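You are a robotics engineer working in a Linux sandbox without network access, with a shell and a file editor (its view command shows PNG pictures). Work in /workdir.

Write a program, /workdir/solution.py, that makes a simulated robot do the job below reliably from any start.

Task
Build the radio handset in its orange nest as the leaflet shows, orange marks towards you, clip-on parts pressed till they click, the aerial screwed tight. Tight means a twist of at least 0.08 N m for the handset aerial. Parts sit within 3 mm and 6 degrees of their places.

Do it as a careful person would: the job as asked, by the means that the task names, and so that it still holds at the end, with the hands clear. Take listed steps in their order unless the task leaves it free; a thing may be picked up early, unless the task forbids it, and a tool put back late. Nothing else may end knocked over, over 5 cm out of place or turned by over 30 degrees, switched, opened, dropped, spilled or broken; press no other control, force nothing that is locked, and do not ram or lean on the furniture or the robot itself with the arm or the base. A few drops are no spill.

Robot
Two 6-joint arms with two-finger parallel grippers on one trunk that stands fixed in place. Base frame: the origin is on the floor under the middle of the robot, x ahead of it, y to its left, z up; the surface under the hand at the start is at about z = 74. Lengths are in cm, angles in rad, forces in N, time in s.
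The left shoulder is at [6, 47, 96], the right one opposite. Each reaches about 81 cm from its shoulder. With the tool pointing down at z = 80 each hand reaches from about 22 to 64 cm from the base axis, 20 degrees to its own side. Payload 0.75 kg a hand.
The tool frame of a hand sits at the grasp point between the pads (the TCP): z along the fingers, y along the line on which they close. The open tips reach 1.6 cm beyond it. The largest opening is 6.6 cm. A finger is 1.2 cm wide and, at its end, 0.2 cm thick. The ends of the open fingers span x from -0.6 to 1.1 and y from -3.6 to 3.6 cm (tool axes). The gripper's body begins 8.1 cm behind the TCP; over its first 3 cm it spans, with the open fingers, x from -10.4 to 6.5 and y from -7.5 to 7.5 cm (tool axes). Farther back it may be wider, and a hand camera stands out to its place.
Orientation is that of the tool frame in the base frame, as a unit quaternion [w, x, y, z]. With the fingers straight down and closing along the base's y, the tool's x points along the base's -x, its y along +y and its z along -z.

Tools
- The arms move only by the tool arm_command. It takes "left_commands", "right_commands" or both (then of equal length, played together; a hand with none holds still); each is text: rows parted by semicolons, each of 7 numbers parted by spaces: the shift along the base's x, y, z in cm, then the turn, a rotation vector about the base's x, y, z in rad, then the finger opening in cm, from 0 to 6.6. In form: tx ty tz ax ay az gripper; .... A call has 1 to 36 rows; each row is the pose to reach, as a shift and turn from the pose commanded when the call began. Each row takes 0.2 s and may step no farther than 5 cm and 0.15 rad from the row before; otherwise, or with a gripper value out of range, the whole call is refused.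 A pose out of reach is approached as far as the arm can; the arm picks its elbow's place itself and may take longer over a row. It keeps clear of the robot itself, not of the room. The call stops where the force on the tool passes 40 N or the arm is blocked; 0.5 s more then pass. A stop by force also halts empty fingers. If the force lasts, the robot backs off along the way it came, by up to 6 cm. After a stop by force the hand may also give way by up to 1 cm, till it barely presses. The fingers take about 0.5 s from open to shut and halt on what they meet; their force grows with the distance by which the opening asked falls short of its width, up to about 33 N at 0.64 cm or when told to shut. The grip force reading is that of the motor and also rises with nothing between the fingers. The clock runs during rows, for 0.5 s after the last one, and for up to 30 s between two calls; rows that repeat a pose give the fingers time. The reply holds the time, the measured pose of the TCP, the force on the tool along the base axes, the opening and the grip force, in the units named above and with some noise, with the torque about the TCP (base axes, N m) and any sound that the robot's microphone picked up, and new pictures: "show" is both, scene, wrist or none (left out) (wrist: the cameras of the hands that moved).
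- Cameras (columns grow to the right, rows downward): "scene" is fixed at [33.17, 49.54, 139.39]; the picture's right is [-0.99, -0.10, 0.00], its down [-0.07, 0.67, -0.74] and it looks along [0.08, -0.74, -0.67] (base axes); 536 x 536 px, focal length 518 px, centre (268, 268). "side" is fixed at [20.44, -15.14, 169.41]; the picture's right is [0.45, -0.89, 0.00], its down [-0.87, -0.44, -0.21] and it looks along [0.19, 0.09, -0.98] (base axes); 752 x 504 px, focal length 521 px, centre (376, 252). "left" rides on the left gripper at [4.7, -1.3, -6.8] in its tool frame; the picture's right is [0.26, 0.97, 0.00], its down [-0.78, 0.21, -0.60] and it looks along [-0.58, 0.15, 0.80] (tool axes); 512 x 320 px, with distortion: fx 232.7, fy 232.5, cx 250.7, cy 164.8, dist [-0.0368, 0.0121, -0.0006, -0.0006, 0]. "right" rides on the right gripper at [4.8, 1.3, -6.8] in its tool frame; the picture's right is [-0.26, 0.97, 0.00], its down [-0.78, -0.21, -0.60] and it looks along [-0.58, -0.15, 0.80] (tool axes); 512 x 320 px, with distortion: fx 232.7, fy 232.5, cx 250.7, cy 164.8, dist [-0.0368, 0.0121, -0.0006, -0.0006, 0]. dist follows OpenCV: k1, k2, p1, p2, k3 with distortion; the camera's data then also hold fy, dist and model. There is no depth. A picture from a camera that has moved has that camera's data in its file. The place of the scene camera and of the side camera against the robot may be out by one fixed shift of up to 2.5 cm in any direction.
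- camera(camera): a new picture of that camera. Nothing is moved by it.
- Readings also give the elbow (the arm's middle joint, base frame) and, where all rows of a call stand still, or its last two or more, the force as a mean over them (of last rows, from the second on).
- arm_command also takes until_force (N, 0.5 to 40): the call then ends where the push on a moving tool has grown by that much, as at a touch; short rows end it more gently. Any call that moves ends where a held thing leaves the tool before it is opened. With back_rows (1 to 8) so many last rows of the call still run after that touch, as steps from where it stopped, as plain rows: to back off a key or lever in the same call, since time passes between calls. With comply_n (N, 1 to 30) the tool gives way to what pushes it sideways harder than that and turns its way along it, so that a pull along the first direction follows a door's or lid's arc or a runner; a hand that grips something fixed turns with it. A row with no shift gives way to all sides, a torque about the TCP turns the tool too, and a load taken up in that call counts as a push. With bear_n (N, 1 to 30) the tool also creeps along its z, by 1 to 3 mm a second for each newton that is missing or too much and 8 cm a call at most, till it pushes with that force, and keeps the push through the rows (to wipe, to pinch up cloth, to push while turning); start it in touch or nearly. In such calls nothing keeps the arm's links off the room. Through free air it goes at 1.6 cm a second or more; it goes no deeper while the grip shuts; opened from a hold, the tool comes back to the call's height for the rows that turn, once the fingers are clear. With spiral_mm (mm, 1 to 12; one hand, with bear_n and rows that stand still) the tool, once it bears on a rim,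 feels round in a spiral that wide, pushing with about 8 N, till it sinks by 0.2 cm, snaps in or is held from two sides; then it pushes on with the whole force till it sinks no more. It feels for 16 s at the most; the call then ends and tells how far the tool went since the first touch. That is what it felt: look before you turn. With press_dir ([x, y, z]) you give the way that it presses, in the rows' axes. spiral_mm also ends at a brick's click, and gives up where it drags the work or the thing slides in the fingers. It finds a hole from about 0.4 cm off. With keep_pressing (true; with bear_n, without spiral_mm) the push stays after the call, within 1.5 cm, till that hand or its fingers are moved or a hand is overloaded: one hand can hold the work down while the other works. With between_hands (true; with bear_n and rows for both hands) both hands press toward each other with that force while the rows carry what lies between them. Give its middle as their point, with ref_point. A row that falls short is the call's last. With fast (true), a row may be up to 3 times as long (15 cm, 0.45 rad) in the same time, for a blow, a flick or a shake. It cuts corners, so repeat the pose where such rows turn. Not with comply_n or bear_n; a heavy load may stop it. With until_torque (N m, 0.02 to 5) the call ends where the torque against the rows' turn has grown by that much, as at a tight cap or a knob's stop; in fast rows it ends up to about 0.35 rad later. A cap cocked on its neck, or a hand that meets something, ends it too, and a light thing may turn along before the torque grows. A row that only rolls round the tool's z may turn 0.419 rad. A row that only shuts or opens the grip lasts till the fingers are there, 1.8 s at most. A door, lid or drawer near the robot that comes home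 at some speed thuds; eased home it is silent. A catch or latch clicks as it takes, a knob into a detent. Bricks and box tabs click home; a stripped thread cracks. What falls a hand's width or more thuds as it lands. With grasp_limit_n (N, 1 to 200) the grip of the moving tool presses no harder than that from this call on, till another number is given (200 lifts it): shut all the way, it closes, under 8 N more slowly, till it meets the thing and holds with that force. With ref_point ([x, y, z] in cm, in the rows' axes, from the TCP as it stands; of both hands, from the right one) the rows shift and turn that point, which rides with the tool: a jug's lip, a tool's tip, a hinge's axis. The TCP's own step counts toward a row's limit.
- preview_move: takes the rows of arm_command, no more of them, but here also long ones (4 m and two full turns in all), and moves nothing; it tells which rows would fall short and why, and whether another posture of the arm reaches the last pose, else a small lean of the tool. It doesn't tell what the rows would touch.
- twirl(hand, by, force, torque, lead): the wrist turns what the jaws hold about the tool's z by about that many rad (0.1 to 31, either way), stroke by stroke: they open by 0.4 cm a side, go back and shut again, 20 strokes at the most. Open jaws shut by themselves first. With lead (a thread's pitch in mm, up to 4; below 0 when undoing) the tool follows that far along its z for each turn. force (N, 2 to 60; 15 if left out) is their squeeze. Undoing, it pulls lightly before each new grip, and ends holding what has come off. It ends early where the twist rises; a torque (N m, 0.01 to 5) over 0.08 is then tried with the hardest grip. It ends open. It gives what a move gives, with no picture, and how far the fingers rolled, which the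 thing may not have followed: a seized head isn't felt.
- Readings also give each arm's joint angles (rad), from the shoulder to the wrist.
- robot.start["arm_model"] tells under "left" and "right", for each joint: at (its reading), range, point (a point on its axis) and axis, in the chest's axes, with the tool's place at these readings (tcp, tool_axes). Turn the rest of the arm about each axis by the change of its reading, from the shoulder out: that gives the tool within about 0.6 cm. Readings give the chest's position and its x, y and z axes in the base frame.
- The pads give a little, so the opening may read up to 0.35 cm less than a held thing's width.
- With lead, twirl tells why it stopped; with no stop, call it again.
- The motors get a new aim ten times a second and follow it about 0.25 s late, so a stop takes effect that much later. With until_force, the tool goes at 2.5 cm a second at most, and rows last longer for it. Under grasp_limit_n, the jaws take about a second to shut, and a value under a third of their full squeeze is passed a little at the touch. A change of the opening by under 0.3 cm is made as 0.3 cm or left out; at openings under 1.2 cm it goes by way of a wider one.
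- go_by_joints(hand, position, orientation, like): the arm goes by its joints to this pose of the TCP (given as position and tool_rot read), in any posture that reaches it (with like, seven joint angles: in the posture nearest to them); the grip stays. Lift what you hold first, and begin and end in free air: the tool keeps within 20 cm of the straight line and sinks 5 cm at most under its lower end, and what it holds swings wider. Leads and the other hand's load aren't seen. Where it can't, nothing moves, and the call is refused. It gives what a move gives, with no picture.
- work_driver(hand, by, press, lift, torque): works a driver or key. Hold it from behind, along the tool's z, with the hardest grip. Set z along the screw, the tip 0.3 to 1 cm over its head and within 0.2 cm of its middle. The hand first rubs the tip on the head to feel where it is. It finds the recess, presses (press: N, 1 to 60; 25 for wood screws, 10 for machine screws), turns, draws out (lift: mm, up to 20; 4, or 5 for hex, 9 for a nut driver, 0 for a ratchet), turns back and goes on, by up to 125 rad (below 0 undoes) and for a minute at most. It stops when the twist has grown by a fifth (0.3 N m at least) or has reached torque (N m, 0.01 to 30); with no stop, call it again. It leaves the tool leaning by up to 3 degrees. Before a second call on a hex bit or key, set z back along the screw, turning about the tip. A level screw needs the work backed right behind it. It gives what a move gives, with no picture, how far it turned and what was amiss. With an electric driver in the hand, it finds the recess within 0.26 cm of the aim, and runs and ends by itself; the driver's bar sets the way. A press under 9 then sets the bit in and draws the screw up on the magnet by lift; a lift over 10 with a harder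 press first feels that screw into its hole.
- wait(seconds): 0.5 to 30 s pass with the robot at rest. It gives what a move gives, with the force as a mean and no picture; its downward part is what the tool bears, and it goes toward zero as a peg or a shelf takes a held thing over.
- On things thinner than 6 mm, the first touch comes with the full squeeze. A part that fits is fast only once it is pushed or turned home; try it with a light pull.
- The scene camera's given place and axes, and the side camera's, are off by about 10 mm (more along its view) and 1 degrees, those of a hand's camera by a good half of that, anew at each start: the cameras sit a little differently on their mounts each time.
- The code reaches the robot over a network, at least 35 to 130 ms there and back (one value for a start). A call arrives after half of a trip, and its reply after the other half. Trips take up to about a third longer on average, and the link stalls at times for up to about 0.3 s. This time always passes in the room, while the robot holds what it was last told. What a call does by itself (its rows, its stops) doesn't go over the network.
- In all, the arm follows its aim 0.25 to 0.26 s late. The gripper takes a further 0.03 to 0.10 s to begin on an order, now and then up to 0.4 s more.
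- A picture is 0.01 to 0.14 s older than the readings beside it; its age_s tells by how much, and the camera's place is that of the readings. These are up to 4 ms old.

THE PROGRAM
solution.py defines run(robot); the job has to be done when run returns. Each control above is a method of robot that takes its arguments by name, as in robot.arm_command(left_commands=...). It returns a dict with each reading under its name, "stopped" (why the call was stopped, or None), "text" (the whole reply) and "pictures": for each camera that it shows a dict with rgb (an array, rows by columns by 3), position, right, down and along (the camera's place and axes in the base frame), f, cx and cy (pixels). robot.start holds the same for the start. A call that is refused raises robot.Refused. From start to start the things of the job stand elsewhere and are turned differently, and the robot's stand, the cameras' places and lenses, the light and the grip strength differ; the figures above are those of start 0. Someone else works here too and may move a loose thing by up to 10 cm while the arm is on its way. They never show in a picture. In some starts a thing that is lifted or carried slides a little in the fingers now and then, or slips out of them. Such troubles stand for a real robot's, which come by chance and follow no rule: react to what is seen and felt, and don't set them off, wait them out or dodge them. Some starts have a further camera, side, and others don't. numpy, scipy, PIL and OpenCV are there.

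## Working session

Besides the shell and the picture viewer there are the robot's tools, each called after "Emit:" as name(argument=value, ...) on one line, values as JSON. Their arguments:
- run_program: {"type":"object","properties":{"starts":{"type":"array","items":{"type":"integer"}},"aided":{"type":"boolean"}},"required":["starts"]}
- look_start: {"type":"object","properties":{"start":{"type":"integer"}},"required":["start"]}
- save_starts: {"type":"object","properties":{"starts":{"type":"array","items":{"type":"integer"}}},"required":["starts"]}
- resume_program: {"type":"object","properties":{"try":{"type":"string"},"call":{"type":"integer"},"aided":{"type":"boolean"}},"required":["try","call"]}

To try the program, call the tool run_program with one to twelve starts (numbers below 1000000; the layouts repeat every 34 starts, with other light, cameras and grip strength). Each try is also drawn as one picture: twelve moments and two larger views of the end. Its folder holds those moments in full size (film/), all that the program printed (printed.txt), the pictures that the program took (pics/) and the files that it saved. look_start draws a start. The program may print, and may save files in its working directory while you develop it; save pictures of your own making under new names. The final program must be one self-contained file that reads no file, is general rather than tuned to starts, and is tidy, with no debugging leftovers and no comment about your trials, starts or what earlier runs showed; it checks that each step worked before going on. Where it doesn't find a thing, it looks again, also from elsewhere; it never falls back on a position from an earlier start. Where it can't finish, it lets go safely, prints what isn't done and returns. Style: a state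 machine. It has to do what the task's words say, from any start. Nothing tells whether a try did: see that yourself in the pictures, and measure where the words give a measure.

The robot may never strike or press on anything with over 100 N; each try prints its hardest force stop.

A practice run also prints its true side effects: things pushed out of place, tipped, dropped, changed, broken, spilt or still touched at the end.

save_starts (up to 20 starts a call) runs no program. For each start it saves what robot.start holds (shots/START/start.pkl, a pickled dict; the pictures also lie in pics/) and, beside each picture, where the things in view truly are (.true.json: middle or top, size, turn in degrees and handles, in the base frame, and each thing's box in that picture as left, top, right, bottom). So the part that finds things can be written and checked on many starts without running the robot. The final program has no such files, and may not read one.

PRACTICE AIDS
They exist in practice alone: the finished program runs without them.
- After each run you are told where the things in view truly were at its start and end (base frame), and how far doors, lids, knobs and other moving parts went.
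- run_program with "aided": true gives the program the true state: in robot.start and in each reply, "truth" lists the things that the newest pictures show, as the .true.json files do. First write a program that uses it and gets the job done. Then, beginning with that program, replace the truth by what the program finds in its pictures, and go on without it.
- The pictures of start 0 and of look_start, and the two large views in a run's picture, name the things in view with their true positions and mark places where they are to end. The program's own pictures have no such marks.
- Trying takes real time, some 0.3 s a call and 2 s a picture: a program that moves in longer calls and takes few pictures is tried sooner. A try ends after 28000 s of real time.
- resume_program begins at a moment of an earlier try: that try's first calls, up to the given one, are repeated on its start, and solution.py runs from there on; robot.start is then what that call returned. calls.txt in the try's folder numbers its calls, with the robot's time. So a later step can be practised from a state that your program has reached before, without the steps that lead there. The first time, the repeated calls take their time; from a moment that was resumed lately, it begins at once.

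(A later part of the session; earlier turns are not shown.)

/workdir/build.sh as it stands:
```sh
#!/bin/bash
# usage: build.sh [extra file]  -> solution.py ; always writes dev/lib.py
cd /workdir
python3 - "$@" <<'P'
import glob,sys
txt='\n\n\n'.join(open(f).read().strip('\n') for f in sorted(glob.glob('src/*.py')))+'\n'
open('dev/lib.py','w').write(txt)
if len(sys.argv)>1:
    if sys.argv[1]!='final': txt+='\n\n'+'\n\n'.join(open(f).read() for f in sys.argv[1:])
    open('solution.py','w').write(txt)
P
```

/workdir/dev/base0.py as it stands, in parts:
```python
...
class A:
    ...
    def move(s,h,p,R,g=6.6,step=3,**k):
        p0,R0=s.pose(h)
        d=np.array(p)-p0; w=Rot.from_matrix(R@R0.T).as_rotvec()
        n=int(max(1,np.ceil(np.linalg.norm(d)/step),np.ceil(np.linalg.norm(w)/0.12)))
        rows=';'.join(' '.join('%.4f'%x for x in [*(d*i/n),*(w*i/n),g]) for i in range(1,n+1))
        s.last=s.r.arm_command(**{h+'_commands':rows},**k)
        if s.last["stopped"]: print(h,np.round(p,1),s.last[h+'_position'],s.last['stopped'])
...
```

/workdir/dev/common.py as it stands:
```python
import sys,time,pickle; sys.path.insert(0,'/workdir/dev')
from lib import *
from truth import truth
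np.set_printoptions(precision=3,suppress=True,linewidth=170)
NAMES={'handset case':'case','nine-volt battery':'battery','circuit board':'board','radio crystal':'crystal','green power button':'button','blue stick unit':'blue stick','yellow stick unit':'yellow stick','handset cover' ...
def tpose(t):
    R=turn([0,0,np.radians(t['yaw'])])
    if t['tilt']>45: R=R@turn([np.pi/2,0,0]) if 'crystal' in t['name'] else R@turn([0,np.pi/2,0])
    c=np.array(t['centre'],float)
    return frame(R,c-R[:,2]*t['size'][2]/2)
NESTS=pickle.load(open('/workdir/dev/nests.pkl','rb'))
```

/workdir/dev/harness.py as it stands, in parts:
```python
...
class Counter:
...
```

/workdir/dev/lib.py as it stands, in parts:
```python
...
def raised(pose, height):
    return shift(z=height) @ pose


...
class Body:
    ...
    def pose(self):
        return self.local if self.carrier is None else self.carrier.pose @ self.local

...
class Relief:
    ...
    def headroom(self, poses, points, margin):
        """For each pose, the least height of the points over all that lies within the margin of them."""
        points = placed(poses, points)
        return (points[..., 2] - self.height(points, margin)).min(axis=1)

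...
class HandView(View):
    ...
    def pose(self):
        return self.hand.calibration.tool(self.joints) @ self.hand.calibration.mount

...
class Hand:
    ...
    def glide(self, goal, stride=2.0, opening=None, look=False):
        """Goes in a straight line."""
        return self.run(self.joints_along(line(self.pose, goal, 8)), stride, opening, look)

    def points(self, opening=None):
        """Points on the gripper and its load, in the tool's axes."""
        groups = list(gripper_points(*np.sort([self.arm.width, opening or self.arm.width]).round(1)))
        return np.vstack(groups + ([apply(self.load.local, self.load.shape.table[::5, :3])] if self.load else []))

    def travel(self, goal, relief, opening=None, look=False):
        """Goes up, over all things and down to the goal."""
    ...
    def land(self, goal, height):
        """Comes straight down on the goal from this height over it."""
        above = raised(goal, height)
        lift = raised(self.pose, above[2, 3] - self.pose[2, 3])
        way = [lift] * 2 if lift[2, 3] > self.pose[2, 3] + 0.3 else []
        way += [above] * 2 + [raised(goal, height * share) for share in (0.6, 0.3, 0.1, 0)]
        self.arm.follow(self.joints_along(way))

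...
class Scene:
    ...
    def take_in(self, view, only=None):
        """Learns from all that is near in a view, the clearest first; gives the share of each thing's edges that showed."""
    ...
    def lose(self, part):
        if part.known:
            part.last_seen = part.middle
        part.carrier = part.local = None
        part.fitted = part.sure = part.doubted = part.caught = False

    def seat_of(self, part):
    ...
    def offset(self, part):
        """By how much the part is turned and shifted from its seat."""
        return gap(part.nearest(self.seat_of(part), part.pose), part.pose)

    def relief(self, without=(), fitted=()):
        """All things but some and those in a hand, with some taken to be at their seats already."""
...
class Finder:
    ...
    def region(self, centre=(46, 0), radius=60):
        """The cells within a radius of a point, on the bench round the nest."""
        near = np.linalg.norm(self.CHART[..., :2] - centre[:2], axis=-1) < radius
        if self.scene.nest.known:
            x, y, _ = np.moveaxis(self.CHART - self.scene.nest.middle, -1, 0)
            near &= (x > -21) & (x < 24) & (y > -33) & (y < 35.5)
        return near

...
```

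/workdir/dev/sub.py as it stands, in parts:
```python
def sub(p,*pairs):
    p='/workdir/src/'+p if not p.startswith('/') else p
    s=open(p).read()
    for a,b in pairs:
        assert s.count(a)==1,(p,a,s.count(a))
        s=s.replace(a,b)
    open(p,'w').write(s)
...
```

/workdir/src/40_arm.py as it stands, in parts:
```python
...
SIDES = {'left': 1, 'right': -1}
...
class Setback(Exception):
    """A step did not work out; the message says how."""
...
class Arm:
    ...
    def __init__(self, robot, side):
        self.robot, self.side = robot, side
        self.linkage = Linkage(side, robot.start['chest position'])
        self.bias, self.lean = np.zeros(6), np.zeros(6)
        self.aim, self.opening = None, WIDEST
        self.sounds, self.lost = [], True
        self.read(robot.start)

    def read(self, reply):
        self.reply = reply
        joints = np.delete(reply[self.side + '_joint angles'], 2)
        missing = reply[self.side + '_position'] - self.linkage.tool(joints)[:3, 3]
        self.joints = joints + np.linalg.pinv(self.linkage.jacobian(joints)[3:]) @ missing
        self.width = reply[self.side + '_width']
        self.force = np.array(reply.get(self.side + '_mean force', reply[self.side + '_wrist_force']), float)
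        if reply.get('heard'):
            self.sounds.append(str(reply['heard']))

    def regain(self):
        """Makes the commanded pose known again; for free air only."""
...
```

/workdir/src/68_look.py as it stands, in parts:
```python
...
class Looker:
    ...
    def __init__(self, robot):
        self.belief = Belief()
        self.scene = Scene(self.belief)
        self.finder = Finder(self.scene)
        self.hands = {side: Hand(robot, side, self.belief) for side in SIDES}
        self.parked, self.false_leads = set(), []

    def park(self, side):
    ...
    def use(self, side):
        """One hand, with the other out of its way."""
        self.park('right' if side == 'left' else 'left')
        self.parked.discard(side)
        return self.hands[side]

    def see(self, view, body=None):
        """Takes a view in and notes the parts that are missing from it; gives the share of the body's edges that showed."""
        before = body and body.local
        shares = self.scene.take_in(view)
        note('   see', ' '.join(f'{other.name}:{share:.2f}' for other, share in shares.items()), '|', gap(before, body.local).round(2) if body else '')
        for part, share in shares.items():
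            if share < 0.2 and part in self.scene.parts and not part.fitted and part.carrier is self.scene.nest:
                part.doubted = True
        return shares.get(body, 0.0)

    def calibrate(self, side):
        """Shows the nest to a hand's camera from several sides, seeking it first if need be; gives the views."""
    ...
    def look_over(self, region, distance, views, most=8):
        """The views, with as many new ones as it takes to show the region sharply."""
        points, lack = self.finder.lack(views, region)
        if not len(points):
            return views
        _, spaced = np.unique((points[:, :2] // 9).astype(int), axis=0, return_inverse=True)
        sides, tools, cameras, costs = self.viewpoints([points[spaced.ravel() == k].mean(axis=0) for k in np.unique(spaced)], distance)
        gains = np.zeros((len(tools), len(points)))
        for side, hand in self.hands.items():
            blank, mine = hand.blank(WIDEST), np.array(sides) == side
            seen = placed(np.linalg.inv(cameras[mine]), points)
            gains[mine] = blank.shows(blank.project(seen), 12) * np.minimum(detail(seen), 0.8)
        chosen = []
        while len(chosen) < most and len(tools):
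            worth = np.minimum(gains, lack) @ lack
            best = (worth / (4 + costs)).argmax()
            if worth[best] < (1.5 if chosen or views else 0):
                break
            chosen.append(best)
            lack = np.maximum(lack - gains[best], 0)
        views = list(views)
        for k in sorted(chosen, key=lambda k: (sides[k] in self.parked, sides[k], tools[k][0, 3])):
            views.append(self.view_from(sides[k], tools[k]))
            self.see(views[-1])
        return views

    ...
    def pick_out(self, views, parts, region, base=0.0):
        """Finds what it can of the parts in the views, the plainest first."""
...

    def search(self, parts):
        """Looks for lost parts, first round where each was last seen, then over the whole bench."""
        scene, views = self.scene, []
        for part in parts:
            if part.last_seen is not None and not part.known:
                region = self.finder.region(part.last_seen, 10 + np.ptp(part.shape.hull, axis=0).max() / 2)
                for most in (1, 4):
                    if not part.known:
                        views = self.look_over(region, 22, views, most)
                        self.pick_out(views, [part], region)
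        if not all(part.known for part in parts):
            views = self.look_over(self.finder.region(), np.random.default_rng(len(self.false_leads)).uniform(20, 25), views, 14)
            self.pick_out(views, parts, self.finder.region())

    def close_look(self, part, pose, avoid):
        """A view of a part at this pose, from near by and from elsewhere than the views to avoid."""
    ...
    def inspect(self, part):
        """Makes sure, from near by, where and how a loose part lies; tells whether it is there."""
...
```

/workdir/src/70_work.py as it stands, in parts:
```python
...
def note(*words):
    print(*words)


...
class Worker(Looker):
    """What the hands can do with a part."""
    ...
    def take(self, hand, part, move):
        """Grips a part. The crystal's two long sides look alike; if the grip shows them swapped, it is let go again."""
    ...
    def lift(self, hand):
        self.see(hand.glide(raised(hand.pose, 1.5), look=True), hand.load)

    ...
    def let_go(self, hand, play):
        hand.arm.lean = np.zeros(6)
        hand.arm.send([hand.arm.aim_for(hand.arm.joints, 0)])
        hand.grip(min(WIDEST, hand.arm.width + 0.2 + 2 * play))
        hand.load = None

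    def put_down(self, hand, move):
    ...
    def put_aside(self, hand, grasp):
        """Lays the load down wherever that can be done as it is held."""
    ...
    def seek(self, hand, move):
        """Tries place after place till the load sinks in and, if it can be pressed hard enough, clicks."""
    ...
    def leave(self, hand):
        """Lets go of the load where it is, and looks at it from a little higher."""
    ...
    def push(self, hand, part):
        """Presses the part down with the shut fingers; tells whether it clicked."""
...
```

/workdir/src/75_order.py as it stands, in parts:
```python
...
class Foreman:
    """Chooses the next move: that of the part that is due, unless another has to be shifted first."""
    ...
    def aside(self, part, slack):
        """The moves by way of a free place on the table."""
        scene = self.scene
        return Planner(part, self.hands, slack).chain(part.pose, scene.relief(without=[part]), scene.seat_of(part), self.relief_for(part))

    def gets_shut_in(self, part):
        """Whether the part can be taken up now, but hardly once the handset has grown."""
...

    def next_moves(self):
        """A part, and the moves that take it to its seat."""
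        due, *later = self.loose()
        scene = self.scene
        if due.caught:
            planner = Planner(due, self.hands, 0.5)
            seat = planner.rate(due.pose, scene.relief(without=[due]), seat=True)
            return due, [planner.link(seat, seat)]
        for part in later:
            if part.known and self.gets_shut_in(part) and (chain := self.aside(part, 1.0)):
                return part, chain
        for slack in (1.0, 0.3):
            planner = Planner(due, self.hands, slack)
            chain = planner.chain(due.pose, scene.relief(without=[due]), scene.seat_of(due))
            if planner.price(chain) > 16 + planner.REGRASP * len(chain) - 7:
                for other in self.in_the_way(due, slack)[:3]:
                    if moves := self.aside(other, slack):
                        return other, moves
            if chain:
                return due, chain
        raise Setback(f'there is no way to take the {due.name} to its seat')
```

```bash
cd /workdir; cat src/70_work.py; cat dev/plansim.py; cat dev/harness.py
```

```text
# ---------------------------------------------------------------- taking parts up and fitting them


def note(*words):
    print(*words)


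def bell(offset, spread):
    return np.exp(-0.5 * (offset / spread) ** 2) / spread


class Seeker:
    """Where to set a part down next, given where it has been blocked and how the arm tends to miss."""

    SPAN = np.linspace(-0.4, 0.4, 41)
    PLACES = np.stack(np.meshgrid(SPAN, SPAN), -1)

    def __init__(self, doubt):
        far = np.linalg.norm(self.PLACES, axis=-1)
        self.chances = bell(far, doubt) + 0.15 * bell(far, 2.5 * doubt)
        self.drift, self.wanted = np.zeros(2), np.zeros(2)

    def aim(self):
        self.wanted = self.PLACES.reshape(-1, 2)[cv2.GaussianBlur(self.chances, (0, 0), 2.2).argmax()]
        return self.wanted - self.drift

    def landed(self, place):
        self.drift += 0.5 * np.clip(place - self.wanted, -0.2, 0.2)

    def blocked(self, place):
        self.chances *= 1 - 0.85 * np.exp(-(np.linalg.norm(self.PLACES - place, axis=-1) / 0.08) ** 4)


class Worker(Looker):
    """What the hands can do with a part."""

    def __init__(self, robot):
        super().__init__(robot)
        self.pad_gives = []

    def reach_for(self, hand, part, move):
        """Brings the open fingers round a part, with a last look on the way; gives the tool's goal."""
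        view = hand.travel(part.pose @ move.reach @ shift(z=-STANDOFF), self.scene.relief(), move.opening, look=True)
        if self.see(view, part) < 0.35:
            part.doubted = True
            raise Setback(f'the {part.name} is not where it was')
        goal, relief = part.pose @ move.reach, self.scene.relief(without=[part])
        if not np.isfinite(hand.postures(goal[None])[1] + relief.crowding(goal[None], move.grasp.width, move.opening - 0.3, 0.0)):
            raise Setback(f'there is no room to take the {part.name} so')
        hand.glide(goal @ shift(z=-0.7), 1.2)
        hand.learn(goal @ shift(z=-0.7))
        hand.glide(goal, hand.SLOW)
        hand.settle(goal, 0.15, tries=2)
        return goal

    def take(self, hand, part, move):
        """Grips a part. The crystal's two long sides look alike; if the grip shows them swapped, it is let go again."""
        goal, grasp = self.reach_for(hand, part, move), move.grasp
        note('   miss', hand.miss(goal).round(2))
        hand.grip(0.0, grasp.hold.squeeze)
        give = grasp.width - hand.arm.width
        note('   width', hand.arm.width, 'of', grasp.width, 'miss', hand.miss(goal).round(2), hand.arm.reply[hand.side + '_gripper_force'])
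        missed = not -0.2 < give < min(0.45, 0.7 * grasp.width)
        swapped = (part.name == 'crystal' and grasp.width > 1 and not missed
                   and (hand.arm.width + np.median(self.pad_gives or 0.11) > 1.35) != (grasp.width > 1.35))
        if missed or swapped:
            hand.grip(move.opening)
            if swapped:
                part.local = part.local @ shift(*part.shape.centre) @ frame(ON_EDGE) @ shift(*-part.shape.centre)
            self.scene.put(part, self.scene.nest, part.pose, spreads(part.pose, np.eye(3), 0.04, 0.15))
            part.sure = self.see(hand.glide(hand.pose @ shift(z=-STANDOFF), look=True), part) > 0.4 and swapped
            if missed:
                raise Setback(f'the fingers did not close on the {part.name}')
            return False
        if part.name in ('case', 'battery', 'board'):
            self.pad_gives.append(give)
        pose = nudge(hand.pose, gap(hand.pose, goal) * [0, 1, 0, 1, 0, 1]) @ inverse(grasp.pose)
        self.scene.put(part, hand, pose, np.zeros((6, 6)))
        hand.load, hand.held_width = part, hand.arm.width
        self.may_have_slid(hand, 1.0)
        return True

    def lift(self, hand):
        self.see(hand.glide(raised(hand.pose, 1.5), look=True), hand.load)

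    def may_have_slid(self, hand, amount):
        part = hand.load
        pads = apply(inverse(part.local), [PAD_X, 0, 1])
        self.belief.loosen(part, amount ** 2 * spreads(part.local, np.eye(3), (0.015, 0.035, 0.015), (0.15, 0.03, 0.12), pads))

    def tool_for(self, hand, target, like):
        """The tool pose, nearest to like, at which the load lies at the target."""
        part = hand.load
        return part.nearest(target, like @ part.local) @ inverse(part.local)

    def let_go(self, hand, play):
        hand.arm.lean = np.zeros(6)
        hand.arm.send([hand.arm.aim_for(hand.arm.joints, 0)])
        hand.grip(min(WIDEST, hand.arm.width + 0.2 + 2 * play))
        hand.load = None

    def put_down(self, hand, move):
        part = hand.load
        view = hand.travel(raised(self.tool_for(hand, move.target, move.drop), 1.5), self.scene.relief(), look=True)
        self.may_have_slid(hand, 0.5)
        self.see(view, part)
        goal = self.tool_for(hand, move.target, move.drop)
        hand.glide(raised(goal, -0.15), hand.SLOW)
        note('   miss', hand.miss(goal).round(2))
        pose = part.pose
        self.let_go(hand, PLAY)
        self.scene.lay(part, pose)
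        part.sure = self.see(hand.glide(hand.pose @ shift(z=-STANDOFF), look=True), part) > 0.4

    def put_aside(self, hand, grasp):
        """Lays the load down wherever that can be done as it is held."""
        part = hand.load
        planner = Planner(part, [hand], 0.5, [Grasp(inverse(part.local), grasp.width, grasp.hold, 0.0)])
        move = min((planner.link(stop, stop) for stop in planner.stops(self.scene.relief())), key=lambda move: move.cost, default=None)
        if move is None or not np.isfinite(move.cost):
            raise Setback(f'there is nowhere to lay the {part.name} down')
        self.put_down(hand, move)
        part.sure = False

    def hover(self, hand, goal):
        """The lowest pose over the goal in which hand and load are well clear of all things."""
        return raised(goal, max(0, 1.1 - self.scene.relief().headroom(goal[None], hand.points(), 0.8)[0]))

    def vantage(self, hand, goal):
        """A pose near the goal from which the camera sees the load's host, and the load against a ground that is unlike it."""
        part, view = hand.load, hand.blank(hand.arm.width)
        host, across = self.scene.named[part.host], unit(goal[:3, 1] * [1, 1, 0])
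        held = visible_edges(view, part.shape, view.sees(part)).points
        choices = []
        for x, y in ((0, 0), (0, 4), (0, -4), (0, 6), (0, -6), (3, 0), (-3, 0), (5, 0), (-5, 0)):
            pose = self.hover(hand, shift(*(y * across + x * np.cross(Z, across))) @ goal)
            camera = pose @ hand.calibration.mount
            back = inverse(camera)
            screens = [(body.shape, back @ (pose @ body.local if body is part else body.pose))
                       for body in self.scene.others(view, host) if body is part or body.fitted]
            worth = min(len(visible_edges(view, host.shape, back @ host.pose, screens).index), 200)
            if part.name == 'button' and len(held):
                eye, points = apply(inverse(host.pose), camera[:3, 3]), apply(inverse(host.pose) @ pose @ part.local, held)
                worth -= 150 * host.shape.hides(eye, eye + 4 * (points - eye)).mean()
            choices.append((worth - 8 * np.linalg.norm((pose - goal)[:3, 3]) - 20 * hand.postures(pose[None], 0)[1][0], pose))
        return max(choices, key=lambda choice: choice[0])[1]

    def line_up(self, hand, move):
        """Looks at the load and its host, and brings the load to just over its seat."""
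        part = hand.load

        def above():
            return raised(self.tool_for(hand, self.scene.seat_of(part), move.drop), part.entry + 0.85)

        spot = self.vantage(hand, above())
        note('   vantage', (spot - above())[:3, 3].round(1))
        view = hand.travel(spot, self.scene.relief(), look=True)
        self.may_have_slid(hand, 0.6)
        self.see(view, part)
        hover = self.hover(hand, above())
        if np.linalg.norm((hover - hand.pose)[:2, 3]) > 1:
            top = max(hover[2, 3], hand.pose[2, 3])
            way = line(hand.pose, raised(hover, top - hover[2, 3]), 8) + line(raised(hover, top - hover[2, 3]), hover, 4)
            self.see(hand.run(hand.joints_along(way), 1.5, look=True), part)
        height = hand.miss(above())[2]
        if height > 1:
            hand.glide(self.hover(hand, above()))
            view = hand.glide(above(), 0.8, look=height > 2.5)
            if view:
                self.see(view, part)
        return raised(above(), -part.entry - 0.85)

    def peck(self, hand, goal, seeker):
        """Sets the load down lightly at the most promising place; gives how far from its seat it rests."""
        part = hand.load
        foot = part.local[:3, 3]
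        hand.land(shift(*seeker.aim()) @ raised(goal, part.entry - 0.15), 1.0)
        first = hand.miss(goal, foot)
        seeker.landed(first[:2])
        if first[2] > part.entry + 0.6:
            raise Setback(f'the {part.name} is held up well over its seat')
        hand.press(hand.pose, foot, 10)
        note('   peck', seeker.wanted.round(2), first.round(2), hand.miss(goal, foot).round(2), hand.arm.force, hand.arm.sounds, hand.arm.width)
        return hand.miss(goal, foot)

    def seek(self, hand, move):
        """Tries place after place till the load sinks in and, if it can be pressed hard enough, clicks."""
        part = hand.load
        foot = part.local[:3, 3]
        hand.arm.sounds.clear()
        for doubt, pecks in ((0.05, 7), (0.08, 14)):
            goal, seeker, highest = self.line_up(hand, move), Seeker(doubt), -np.inf
            if move.grasp.hold.squeeze < FULL_SQUEEZE:
                hand.grip(0.0)
            for _ in range(pecks):
                miss = self.peck(hand, goal, seeker)
                highest = max(highest, min(miss[2], part.entry + 0.3))
                sunk = miss[2] < max(0.75 * part.entry, highest - 0.2)
                if part.joint == 'loose' and sunk and (miss[2] < 0.12 or np.linalg.norm(miss[:2]) < 0.15):
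                    return goal
                if part.joint == 'thread' and sunk:
                    part.caught = True
                    return goal
                if part.joint == 'clip' and (sunk or hand.arm.sounds):
                    if self.clip(hand, goal, foot, (16, 22, 28, 33)) or hand.miss(goal, foot)[2] < -0.1:
                        return goal
                seeker.blocked(miss[:2])
        raise Setback(f'the {part.name} does not go in')

    def clip(self, hand, goal, point, forces):
        """Presses ever harder till a click is heard."""
        for force in forces:
            if hand.arm.sounds or hand.miss(goal, point)[2] < -0.35:
                break
            hand.press(hand.pose, point, force)
            note('   press', force, hand.miss(goal, point).round(2), hand.arm.force, hand.arm.sounds)
        return bool(hand.arm.sounds)

    def sweep(self, hand, pose, axis):
        """The turns of the tool about the axis between which a stroke is to run, clockwise from above."""
        angles = np.linspace(-2, 2, 41)
        tools = np.array([spun(pose, angle, axis) for angle in angles])
        joints, cost = hand.postures(tools, 3)
        cost += 0.01 * np.abs(angles)
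        cost[np.abs(joints - np.unwrap(joints, axis=0) - (joints - np.unwrap(joints, axis=0))[20]).max(axis=1) > 1] = np.inf
        cost[np.isinf(self.scene.relief().crowding(tools, hand.arm.width, hand.arm.width + 0.9))] += 10
        low = high = 20
        while high - low < 14 and min(cost[low - 1], cost[high + 1]) < max(cost[20] + 1, 2 if high - low > 6 else 9):
            low, high = (low - 1, high) if cost[low - 1] <= cost[high + 1] else (low, high + 1)
        return angles[high], angles[low]

    def screw(self, hand):
        """Turns the load stroke by stroke till the twist has stopped two strokes running; gives by how much it went round."""
        part, arm = hand.load, hand.arm
        pose, foot = hand.pose, part.local[:3, 3]
        axis, opening = apply(pose, foot), arm.width + 0.85
        first, last = self.sweep(hand, pose, axis)
        note('   sweep', first, last)
        start, turned, balked, lift = 0.0, 0.0, False, 0.15
        while turned < 32:
            before = hand.pose
            arm.send(hand.orbit(pose, axis, start, last, 7.0), 0.0, grasp_limit_n=13, until_torque=0.13)
            went = -rotvec(hand.pose[:3, :3] @ before[:3, :3].T)[2]
            turned += went
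            note('   stroke', round(went, 2), round(turned, 1), hand.miss(pose, foot).round(2), arm.force, arm.reply[hand.side + '_ft_torque'], arm.reply['stopped'], arm.sounds)
            if arm.reply['stopped'] and balked and went < 0.5:
                return turned
            balked = bool(arm.reply['stopped'])
            still, back = arm.aim_for(arm.joints, 0), hand.orbit(raised(pose, lift), axis, start - went, first)
            arm.send([still, still, *back, back[-1], back[-1]], [0.0] + [opening] * (len(back) + 2) + [0.0], grasp_limit_n=13)
            note('   back', hand.miss(pose, foot).round(2), arm.width)
            if abs(arm.width - opening + 0.85) > 0.3:
                raise Setback(f'the fingers lost the {part.name}')
            start, lift = first, np.clip(lift - 0.6 * hand.miss(pose, foot)[2], -0.3, 0.6)
        raise Setback(f'the {part.name} turns without getting tight')

    def leave(self, hand):
        """Lets go of the load where it is, and looks at it from a little higher."""
        part = hand.load
        pose = part.nearest(self.scene.seat_of(part), part.pose)
        spread = (0.005, 0.04) if hand.arm.sounds else (0.03, 0.15)
        self.let_go(hand, SEAT_PLAY)
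        self.scene.put(part, self.scene.nest, pose, spreads(pose, np.eye(3), *spread))
        merit = self.see(hand.glide(raised(hand.pose, 3.0), look=True), part)
        if hand.arm.lost:
            hand.arm.regain()
        note('   seated off', self.scene.offset(part).round(2))
        return merit

    def push(self, hand, part):
        """Presses the part down with the shut fingers; tells whether it clicked."""
        spot = {'cover': (-1.6, 0.4, COVER_TOP), 'board': (-1, -0.3, BOARD_TOP)}.get(part.name)
        place = apply(part.pose, spot) if spot else np.r_[part.middle[:2], apply(part.pose, part.shape.hull)[:, 2].max()]
        tools = np.array([frame(turn(yaw * Z) @ turn(tilt * Y) @ DOWN) for yaw in np.radians(np.arange(0, 360, 15))
                          for tilt in np.radians(np.arange(-40, 41, 8))])
        tips = np.c_[PAD_X - 0.45 * np.sign(tools[:, 2, 0]), 0 * tools[:, 2, 0], TIP + 0 * tools[:, 2, 0]]
        tools[:, :3, 3] = place - np.einsum('nij,nj->ni', tools[:, :3, :3], tips)
        joints, cost = hand.postures(tools, 6)
        cost += 3 * tools[:, 2, 0] ** 2 + 0.3 * np.abs(joints - hand.arm.joints).max(axis=1)
        cost += self.scene.relief(without=[part]).crowding(tools, 0, 0, 1.3)
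        if np.isinf(cost.min()):
            raise Setback(f'there is no room to press on the {part.name}')
        goal, tip = tools[cost.argmin()], tips[cost.argmin()]
        note('   push', cost.min().round(1), np.degrees(np.arcsin(goal[2, 0])).round())
        hand.travel(raised(goal, 2.0), self.scene.relief(), 0.0)
        hand.land(goal, 1.0)
        note('   landed', hand.miss(goal, tip).round(2))
        clicked = self.clip(hand, goal, tip, (14, 21, 28, 33, 38))
        hand.glide(raised(hand.pose, 2.0))
        return clicked

    def come_free(self, hand, grasp):
        """After a setback: leaves the hand empty and clear of all things."""
        part = hand.load
        if part and part.caught:
            if self.leave(hand) < 0.5:
                self.scene.lose(part)
        elif part and not hand.holding:
            hand.load = None
            self.scene.lose(part)
        if self.scene.nest.known and self.scene.relief().headroom(hand.pose[None], hand.points(), 1.0)[0] < 3:
            hand.glide(raised(hand.pose, 3.0))
        if hand.arm.lost:
            hand.arm.regain()
        if hand.load:
            self.put_aside(hand, grasp)
from common import *
import lib
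class FR:
    def __init__(s,k): s.start=pickle.load(open(f'/workdir/shots/{k}/start.pkl','rb'))
def setup(s,seed=0):
    w=Worker(FR(s));sc=w.scene;rng=np.random.default_rng(s+100*seed)
    sc.nest.local=frame(turn(-np.pi/2*Z),(*NESTS[s][:2],74));T={NAMES[n]:t for n,t in truth(s).items() if n in NAMES}
    for p in sc.parts:
        P=tpose(T[p.name])
        if p.name=='button' or 'stick' in p.name: P=spun(P,rng.uniform(0,6.28),np.array(T[p.name]['centre'])) if seed else P
        sc.lay(p,P);p.last_seen=p.middle
    for h in w.hands.values(): h.arm.joints=h.joints_for(frame(DOWN,(40,15*SIDES[h.side],85)))
    return w
def sim(s,seed=0):
    w=setup(s,seed);sc=w.scene;F=Foreman(sc,w.hands);out=[];t=time.time()
    for k in range(45):
        if not F.loose(): break
        try: p,ch=F.next_moves()
        except Setback as e: out.append('FAIL:'+F.loose()[0].name);break
        m=ch[0];ab=''.join(x[:3] for x in p.name.split())[:6]
        if len(ch)==1: p.local=p.seat.copy();p.fitted=True
        else: sc.lay(p,m.target)
        if m.cost>6 or len(ch)>1 and p is not F.loose()[0] or len(ch)>2 or not m.grasp.hold.firm: out.append('%s%s%s%d'%(ab,'' if len(ch)==1 else '>' if p is F.loose()[0] else '*','' if m.grasp.hold.firm else '!',m.cost))
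    print(s,'n=%d %ds'%(k,time.time()-t),' '.join(out),flush=True)
if __name__=='__main__':
    for s in sys.argv[2:]: sim(int(s),int(sys.argv[1]))
import sys,os; sys.path.insert(0,'/workdir/dev')
from common import *
import lib,traceback,viz
LOG=[]
def _note(*w):
    with open('notes.txt','a') as f: print(*w,file=f)
lib.note=note=_note
class Counter:
    def __init__(s,robot,n=0): s._r=robot;s.n=n;s.start=robot.start;s.Refused=robot.Refused;s.truth={};s.t=0;s.grab(robot.start)
    def grab(s,r):
        s.t=r.get('t',s.t)
        for t in r.get('truth') or []:
            if t['name'] in NAMES: s.truth[NAMES[t['name']]]=t
    def __getattr__(s,k):
        f=getattr(s._r,k)
        def g(**a):
            r=f(**a);s.n+=1;s.grab(r)
            with open('replies.txt','a') as f_: print('#',s.n,k,{x:y for x,y in a.items() if 'commands' not in x},[x for x in r if not x.startswith(('left','right','chest'))],'\n'+'\n'.join(l for l in r['text'].split('\n') if not l.startswith(('left_','right_','chest','truth'))),file=f_)
            if r.get('stopped'): note('   STOP',r['stopped'])
            return r
        return g
def attach(w,robot):
    for h in w.hands.values(): h.robot=h.arm.robot=robot
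def checkpoint(w,robot,tag):
    attach(w,None);g=w.grasps;w.grasps={}
    pickle.dump((w,robot.n,robot.truth),open(f'ck_{tag}.pkl','wb'));attach(w,robot);w.grasps=g;note(f'CHECKPOINT {tag} call {robot.n} t {robot.t}')
_take=Scene.take_in;NV=[0]
def take_in(self,view):
    pri={b.name:view.sees(b) for b in self.others(view,None)}
    m=_take(self,view);NV[0]+=1
    pic=view.hand.arm.reply.get('pictures',{}).get(view.hand.side)
    pickle.dump(dict(joints=view.joints,pic=view.picture,side=view.hand.side,mount=view.hand.calibration.mount,width=view.width,cam=view.pose,prior=pri,post={b.name:view.sees(b) for b in self.others(view,None)},merits={b.name:x for b,x in m.items()},held=view.hand.load and view.hand.load.name),open('v%03d.pkl'%NV[0],'wb'))
    note('   [v%03d]'%NV[0]);return m
Scene.take_in=take_in
_init=HandView.__init__
def init(self,picture,hand): _init(self,picture,hand);self.picture=picture
HandView.__init__=init
def aided_survey(w,robot):
    sc=w.scene;views=[]
    for h in w.hands.values(): h.arm.regain()
    for s in ('left','right'):
        h=w.use(s);k=SIDES[s]
        for e,az in (((-3,5,29),-90),((0,12,26),0),((-16,9,25),180)):
            N=sc.nest.pose[:3,3] if sc.nest.known else np.array([46,0,74.])
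            v=h.swing(h.joints_for(h.aimed(N+np.multiply(e,[1,k,1]),N,np.radians(az)*k)),look=True)
            note('nest',sc.take_in(v).get(sc.nest) if sc.nest.known else sc.find_nest(v))
    T={NAMES[n]:t for n,t in truth(START).items() if n in NAMES};off=sc.nest.pose[:3,3]-[*NESTS[START][:2],74]
    for p in sc.parts: sc.lay(p,shift(*off)@tpose(T[p.name]),.4,.05)
def inspect(w,part):
    sc=w.scene;c=part.middle;h=w.use('left' if c[1]>0 else 'right');k=SIDES[h.side];best=None
    for az in np.radians(np.arange(0,360,30)):
        T=h.aimed(c+14*unit(Z+.25*unit((h.arm.linkage.shoulder-c)*[1,1,0])),c,az);q=h.calibration.joints_for(T);cost=strain(q)+.2*np.abs(q-h.arm.joints).max()
        if sc.relief().headroom(T[None],h.points(6.6),1.0)[0]>1 and (best is None or cost<best[0]): best=cost,T
    v=h.travel(best[1],sc.relief(),6.6,look=True);sc.take_in(v)
    seed=apply(part.pose,TELLS[part.name][3]);part.local=None
    r=sc.scan(v,part,seed,part.rests[:1]);note('inspect',[(round(float(e[1]),2),(v.pose@e[0].pose)[:3,2].round(2)) for e in r])
    sc.lay(part,v.pose@r[0][0].pose);sc.take_in(v)
START=int(os.getcwd().split('start')[-1]) if 'runs' in os.getcwd() else 0
def load(robot,ck):
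    w,n,tr=pickle.load(open(ck,'rb'));robot=Counter(robot,n);attach(w,robot);robot.start=pickle.load(open(f'/workdir/shots/{START}/start.pkl','rb'));return w,robot
def work(robot,names,resume=None,flip=False,hold=()):
    if resume:
        w,n,tr=pickle.load(open(resume,'rb'));robot=Counter(robot,n);attach(w,robot);robot.start=pickle.load(open(f'/workdir/shots/{START}/start.pkl','rb'))
    else:
        robot=Counter(robot);w=Worker(robot);aided_survey(w,robot);checkpoint(w,robot,'survey')
    sc=w.scene
    try:
        for n in names:
            p=sc.named[n];note('====',n,'t',robot.t)
            if n=='crystal':
                if flip: p.local=p.local@shift(z=.7)@frame(UPSIDE_DOWN)@shift(z=-.7)
            elif abs(p.pose[2,2])<.5: inspect(w,p)
            for k in range(4):
                ch=w.planner(p).chain(p.pose,sc.seat_of(p),sc.relief(without=p))
                tl=lambda T:int(np.degrees(np.arcsin(T[2,0])))
                note('plan',[(m.side,tl(p.pose@m.reach) if m is ch[0] else '',tl(m.drop),round(float(m.cost),1),apply(m.grasp.pose,[PAD_X,0,TIP]).round(1)) for m in ch])
                w.pick(p,ch[0]);h=w.hands[ch[0].side]
                if len(ch)==1: break
                w.put_down(h,ch[0])
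            checkpoint(w,robot,n.replace(' ','')+'_held');pickle.dump(ch[0],open('move_%s.pkl'%n.replace(' ',''),'wb'))
            w.move=ch[0]
            if n in hold: break
            w.fit(h,ch[0]);t=robot.truth.get(n);note('   truth',t and (t['centre'],t['yaw'],t['tilt']))
            checkpoint(w,robot,n.replace(' ',''))
    except Exception: note(traceback.format_exc());w.failed=True
    return w,robot
```

```bash
cd /workdir; ./build.sh; cd dev; export OPENBLAS_NUM_THREADS=1; (python3 plansim.py 1 $(seq 0 2 33) > /workdir/tmp/ps_a.txt 2>&1 &) ; (python3 plansim.py 1 $(seq 1 2 33) > /workdir/tmp/ps_b.txt 2>&1 &) ; cat common.py; cat nt.sh; cat show.py; cat sub.py
```

```text
import sys,time,pickle; sys.path.insert(0,'/workdir/dev')
from lib import *
from truth import truth
np.set_printoptions(precision=3,suppress=True,linewidth=170)
NAMES={'handset case':'case','nine-volt battery':'battery','circuit board':'board','radio crystal':'crystal','green power button':'button','blue stick unit':'blue stick','yellow stick unit':'yellow stick','handset cover':'cover','handset aerial':'aerial','red lamp lens':'lens','blue thumb cap':'blue cap','yellow thumb cap':'yellow cap'}
def tpose(t):
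    R=turn([0,0,np.radians(t['yaw'])])
    if t['tilt']>45: R=R@turn([np.pi/2,0,0]) if 'crystal' in t['name'] else R@turn([0,np.pi/2,0])
    c=np.array(t['centre'],float)
    return frame(R,c-R[:,2]*t['size'][2]/2)
NESTS=pickle.load(open('/workdir/dev/nests.pkl','rb'))
#!/bin/bash
# nt.sh RUN_START from-pattern
sed -n "/$2/,\$p" /workdir/runs/$1/notes.txt | tr '\n' '\r' | sed 's/\]\r   see/]/g' | tr '\r' '\n' | grep -v '^    \|File "\|Traceback' | cut -c1-170
from common import *
import viz
from mont import mont
def loadv(run,k):
    d=pickle.load(open(f'/workdir/runs/{run}/v{k:03d}.pkl','rb'));v=View(d['pic']);block_fingers(v,d['mount'],d['width']);return d,v
SH={'nest':nest_shape(),**{p.name:p.shape for p in kit()}}
def draw(d,v,s=2,key='post',crop=None):
    it=[(SH[n],P,[(SH[m],Q) for m,Q in d[key].items() if m!=n and apply(Q,SH[m].hull)[:,2].min()>.5]) for n,P in d[key].items() if d['merits'].get(n) is not None]
    return viz.overlay(v,it,s,crop)
if __name__=='__main__':
    a=sys.argv[1:];raw='raw' in a;zoom='zoom' in a;ks=[int(x) for x in a[1:] if x.isdigit()];ims=[]
    for k in ks:
        d,v=loadv(a[0],k);s=3 if zoom else 1.5 if len(ks)<=4 else 1
        crop=(150,50,360,230) if zoom else None
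        im=viz.overlay(v,[],s,crop) if raw else draw(d,v,s,crop=crop);ims.append(im)
    mont(ims,'/workdir/tmp/a.png',2 if len(ks)<=4 else 3,labels=[str(k) for k in ks])
def sub(p,*pairs):
    p='/workdir/src/'+p if not p.startswith('/') else p
    s=open(p).read()
    for a,b in pairs:
        assert s.count(a)==1,(p,a,s.count(a))
        s=s.replace(a,b)
    open(p,'w').write(s)
def cut(p,a,b,new=''):
    p='/workdir/src/'+p if not p.startswith('/') else p
    s=open(p).read();assert s.count(a)==1,(a,s.count(a));i=s.index(a);j=s.index(b,i+1) if b else len(s)
    open(p,'w').write(s[:i]+new+s[j:])
```

View /workdir/start0/pics/000_scene.png

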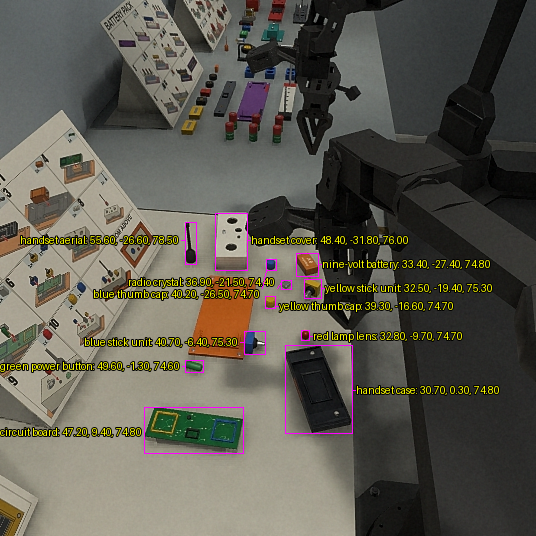

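```bash
cd /workdir; cat > src/80_build.py <<'E'
# ---------------------------------------------------------------- the job


class Step(Enum):
    SURVEY = auto()
    CHOOSE = auto()
    SEARCH = auto()
    LOCATE = auto()
    PLAN = auto()
    PICK = auto()
    LAY = auto()
    INSERT = auto()
    SCREW = auto()
    RELEASE = auto()
    PRESS = auto()
    VERIFY = auto()
    REVIEW = auto()
    RECOVER = auto()
    FINISH = auto()
    DONE = auto()


class Job:
    """The state machine. Each step is a method that gives the next step, or raises a setback."""

    MOST_SETBACKS, MOST_PICKS, MOST_SEARCHES = 40, 12, 6

    def __init__(self, robot):
        self.robot, self.worker = robot, Worker(robot)
        self.scene, self.foreman = self.worker.scene, Foreman(self.worker.scene, self.worker.hands)
        self.part = self.move = self.hand = None
        self.surveyed = self.last_move = self.home = False
        self.setbacks, self.picks, self.searches = 0, Counter(), Counter()

    def advance(self, step):
        try:
            return getattr(self, step.name.lower())()
        except (Setback, self.robot.Refused) as trouble:
            print(f'Setback in {step.name}: {trouble}')
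            self.setbacks += 1
            return Step.RECOVER if self.setbacks < self.MOST_SETBACKS else Step.FINISH

    def survey(self):
        worker = self.worker
        for hand in worker.hands.values():
            hand.arm.regain()
        views = [view for side in SIDES for view in worker.calibrate(side)]
        bench = worker.finder.region()
        worker.pick_out(worker.look_over(bench, 24, views, 12), self.scene.parts, bench)
        self.surveyed = True
        return Step.CHOOSE

    def choose(self):
        """What has to be found out before the next move. A part that is not due yet may stay lost for now."""
        loose = self.foreman.loose()
        if not loose:
            return Step.REVIEW
        for self.part in loose:
            if self.part.known and self.part.doubted:
                return Step.LOCATE
        self.part = loose[0]
        if self.picks[self.part] >= self.MOST_PICKS or not self.part.known and self.searches[self.part] >= self.MOST_SEARCHES:
            return Step.FINISH
        if not self.part.known or any(not part.known and self.searches[part] < 2 for part in loose):
            return Step.SEARCH
        return Step.PLAN if self.part.sure else Step.LOCATE

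    def search(self):
        lost = [part for part in self.foreman.loose() if not part.known]
        self.searches.update(lost)
        self.worker.search(lost, max(self.searches[part] for part in lost))
        return Step.CHOOSE

    def locate(self):
        part = self.part
        if self.worker.inspect(part):
            self.searches[part] = 0
        else:
            print(f'The {part.name} is not where it was thought to be.')
            self.worker.false_leads.append((part, part.middle))
            self.scene.lose(part)
        return Step.CHOOSE

    def plan(self):
        self.part, (self.move, *later) = self.foreman.next_moves({part for part, count in self.picks.items() if count > 3})
        self.last_move = not later
        note('   plan', self.part.name, [(move.side, round(float(move.cost), 1), round(float(np.degrees(np.arcsin(move.drop[2, 0]))))) for move in (self.move, *later)])
        return Step.PICK if self.part.sure else Step.LOCATE

    def pick(self):
        self.picks[self.part] += 1
        self.hand = self.worker.use(self.move.side)
        if not self.worker.take(self.hand, self.part, self.move):
            return Step.CHOOSE
        if self.part.caught:
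            return Step.SCREW
        self.worker.lift(self.hand)
        return Step.INSERT if self.last_move else Step.LAY

    def lay(self):
        self.worker.put_down(self.hand, self.move)
        return Step.CHOOSE

    def insert(self):
        self.home = False
        try:
            self.worker.seek(self.hand, self.move)
        except Setback:
            if not (self.hand.holding and self.hand.arm.clicked):
                raise
        self.home = self.part.joint == 'loose' or self.hand.arm.clicked
        return Step.SCREW if self.part.joint == 'thread' else Step.RELEASE

    def screw(self):
        self.worker.screw(self.hand)
        self.home = True
        return Step.RELEASE

    def release(self):
        self.worker.leave(self.hand)
        return Step.VERIFY if self.home else Step.PRESS

    def press(self):
        self.home = self.worker.push(self.hand, self.part)
        return Step.VERIFY

    def verify(self):
        """A click shows that a clip is home; any other part has to be seen at its seat."""
        part = self.part
        part.fitted = self.home and (part.joint == 'clip' or self.worker.sits(part))
        if not part.fitted:
            part.sure = False
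            raise Setback(f'the {part.name} is not home')
        print(f'The {part.name} is fitted.')
        return Step.CHOOSE

    def review(self):
        missing = self.worker.missing_from_handset()
        for part in missing:
            print(f'The {part.name} is no longer at its seat.')
            self.scene.lose(part)
        return Step.CHOOSE if missing else Step.FINISH

    def recover(self):
        for hand in self.worker.hands.values():
            self.worker.come_free(hand, self.move)
        return Step.CHOOSE if self.surveyed else Step.SURVEY

    def finish(self):
        for side, hand in self.worker.hands.items():
            for action in (lambda: self.worker.come_free(hand, self.move), lambda: self.worker.set_down(hand), lambda: self.worker.park(side)):
                with suppress(Setback, self.robot.Refused):
                    action()
        undone = [part.name for part in self.foreman.loose()]
        print('Not fitted: ' + ', '.join(undone) + '.' if undone else 'The handset is built.')
        return Step.DONE


def run(robot):
    job, step = Job(robot), Step.SURVEY
    while step is not Step.DONE:
        step = job.advance(step)
E
cd dev; python3 - <<'E'
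from sub import *
sub('40_arm.py',("self.sounds, self.lost = [], True","self.clicked, self.lost = False, True"),
("""        if reply.get('heard'):
            self.sounds.append(str(reply['heard']))
""","""        self.clicked |= any(word in str(reply.get('heard')) for word in ('snap', 'click'))
"""))
s=open('/workdir/src/70_work.py').read()
s=s.replace("hand.arm.sounds.clear()","hand.arm.clicked = False").replace("return bool(hand.arm.sounds)","return hand.arm.clicked").replace("arm.sounds","arm.clicked")
open('/workdir/src/70_work.py','w').write(s)
sub('70_work.py',
("    def put_aside(self, hand, grasp):","    def put_aside(self, hand, grasp):"),
("""        hand.travel(raised(goal, 2.0), self.scene.relief(), 0.0)
        hand.land(goal, 1.0)
""","""        hand.travel(raised(goal, 2.0), self.scene.relief(), 0.0)
        hand.land(goal, 1.0)
"""),
("    def come_free(self, hand, grasp):","""    def sits(self, part):
        \"\"\"Whether a part that has just been let go is seen at its seat, at once or at a closer look.\"\"\"
        views = []
        while True:
            turned, shifted = np.linalg.norm(self.scene.offset(part).reshape(2, 3), axis=1)
            if self.last_share > 0.4 and turned < 0.07 and shifted < 0.25:
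                return True
            if len(views) == 2:
                return False
            views.append(self.close_look(part, part.pose, views))
            self.see(views[-1], part)

    def missing_from_handset(self):
        \"\"\"The outer parts that cannot be seen at their seats.\"\"\"
        cover, views = self.scene.named['cover'], []
        unseen = [part for part in self.scene.parts[self.scene.parts.index(cover):]]
        while unseen and len(views) < 4:
            views.append(self.close_look(unseen[0], unseen[0].pose, views))
            shares = self.scene.take_in(views[-1])
            note('   review', ' '.join(f'{other.name}:{share:.2f}' for other, share in shares.items()))
            unseen = [part for part in unseen if shares.get(part, 0) < 0.3]
        return unseen

    def set_down(self, hand):
        \"\"\"As a last resort: lowers the load on to whatever is under it and lets go.\"\"\"
        if hand.holding:
            hand.glide(raised(hand.pose, -self.scene.relief().headroom(hand.pose[None], hand.points(), 0.1)[0]), hand.SLOW)
            self.let_go(hand, PLAY)
            hand.glide(raised(hand.pose, 5.0))

    def come_free(self, hand, move):"""),
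("self.put_aside(hand, grasp)","self.put_aside(hand, move.grasp)"),
("""        merit = self.see(hand.glide(raised(hand.pose, 3.0), look=True), part)
""","""        self.see(hand.glide(raised(hand.pose, 3.0), look=True), part)
"""),
("""        note('   seated off', self.scene.offset(part).round(2))
        return merit
""","""        note('   seated off', self.scene.offset(part).round(2))
"""),
("""            if self.leave(hand) < 0.5:
""","""            self.leave(hand)
            if self.last_share < 0.3:
"""),
("        raise Setback(f'the {part.name} turns without getting tight')","        part.caught = False\n        raise Setback(f'the {part.name} turns without getting tight')"),
)
sub('68_look.py',
("self.parked, self.false_leads = set(), []","self.parked, self.false_leads, self.last_share = set(), [], 0.0"),
("        return shares.get(body, 0.0)\n","        self.last_share = shares.get(body, 0.0)\n        return self.last_share\n"),
("        gains = np.zeros((len(tools), len(points)))\n","        costs[tools[:, 2, 3] < self.scene.level + 11.5 * (not self.scene.named['aerial'].known)] = np.inf\n        gains = np.zeros((len(tools), len(points)))\n"),
("    def search(self, parts):","    def search(self, parts, attempt):"),
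("np.random.default_rng(len(self.false_leads)).uniform(20, 25)","(22, 19, 25)[attempt % 3]"),
)
sub('75_order.py',
("""    def next_moves(self):
        \"\"\"A part, and the moves that take it to its seat.\"\"\"""","""    def next_moves(self, spared=()):
        \"\"\"A part, and the moves that take it to its seat; the spared parts are not shifted before they are due.\"\"\""""),
("if part.known and self.gets_shut_in(part)","if part.known and part not in spared and self.gets_shut_in(part)"),
("                    if moves := self.aside(other, slack):","                    if other not in spared and (moves := self.aside(other, slack)):"))
E
ls ../runs/030_start0 ../runs/030_start0/pics | head -40; head -5 ../runs/030_start0/calls.txt; df -h /workdir | tail -1; cat ../tmp/ps_*.txt
```

```text
../runs/030_start0:
calls.txt
ck_case_held.pkl
ck_survey.pkl
film
film.png
move_case.pkl
notes.txt
pics
printed.txt
replies.txt
solution.py
v001.pkl
v002.pkl
v003.pkl
v004.pkl
v005.pkl
v006.pkl
v007.pkl

../runs/030_start0/pics:
000_left.json
000_left.png
000_right.json
000_right.png
000_scene.json
000_scene.png
000_side.json
000_side.png
005_left.json
005_left.png
008_left.json
008_left.png
009_left.json
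009_left.png
012_right.json
012_right.png
016_right.json
016_right.png
017_right.json
1 2.8 s go_by_joints
2 3.6 s go_by_joints
3 6.2 s arm_command
4 9.8 s arm_command
5 18.8 s arm_command
/dev/vda        252G  2.5G   79G   4% /
0 n=14 35s cry11 but7 yelsti6
2 n=19 52s cry7 cov7 aer>!7
4 n=15 29s cry7 cov>!8 aer6 blucap8
1 n=15 35s yelcap*1 boa6 cry7 blusti6 cov>!8
3 n=9 23s cry7 blusti8 yelsti6 FAIL:cover
5 n=14 29s cry14 but6 yelsti7 cov>!9 aer7 blucap6
7 n=14 28s cry7 yelsti9
```

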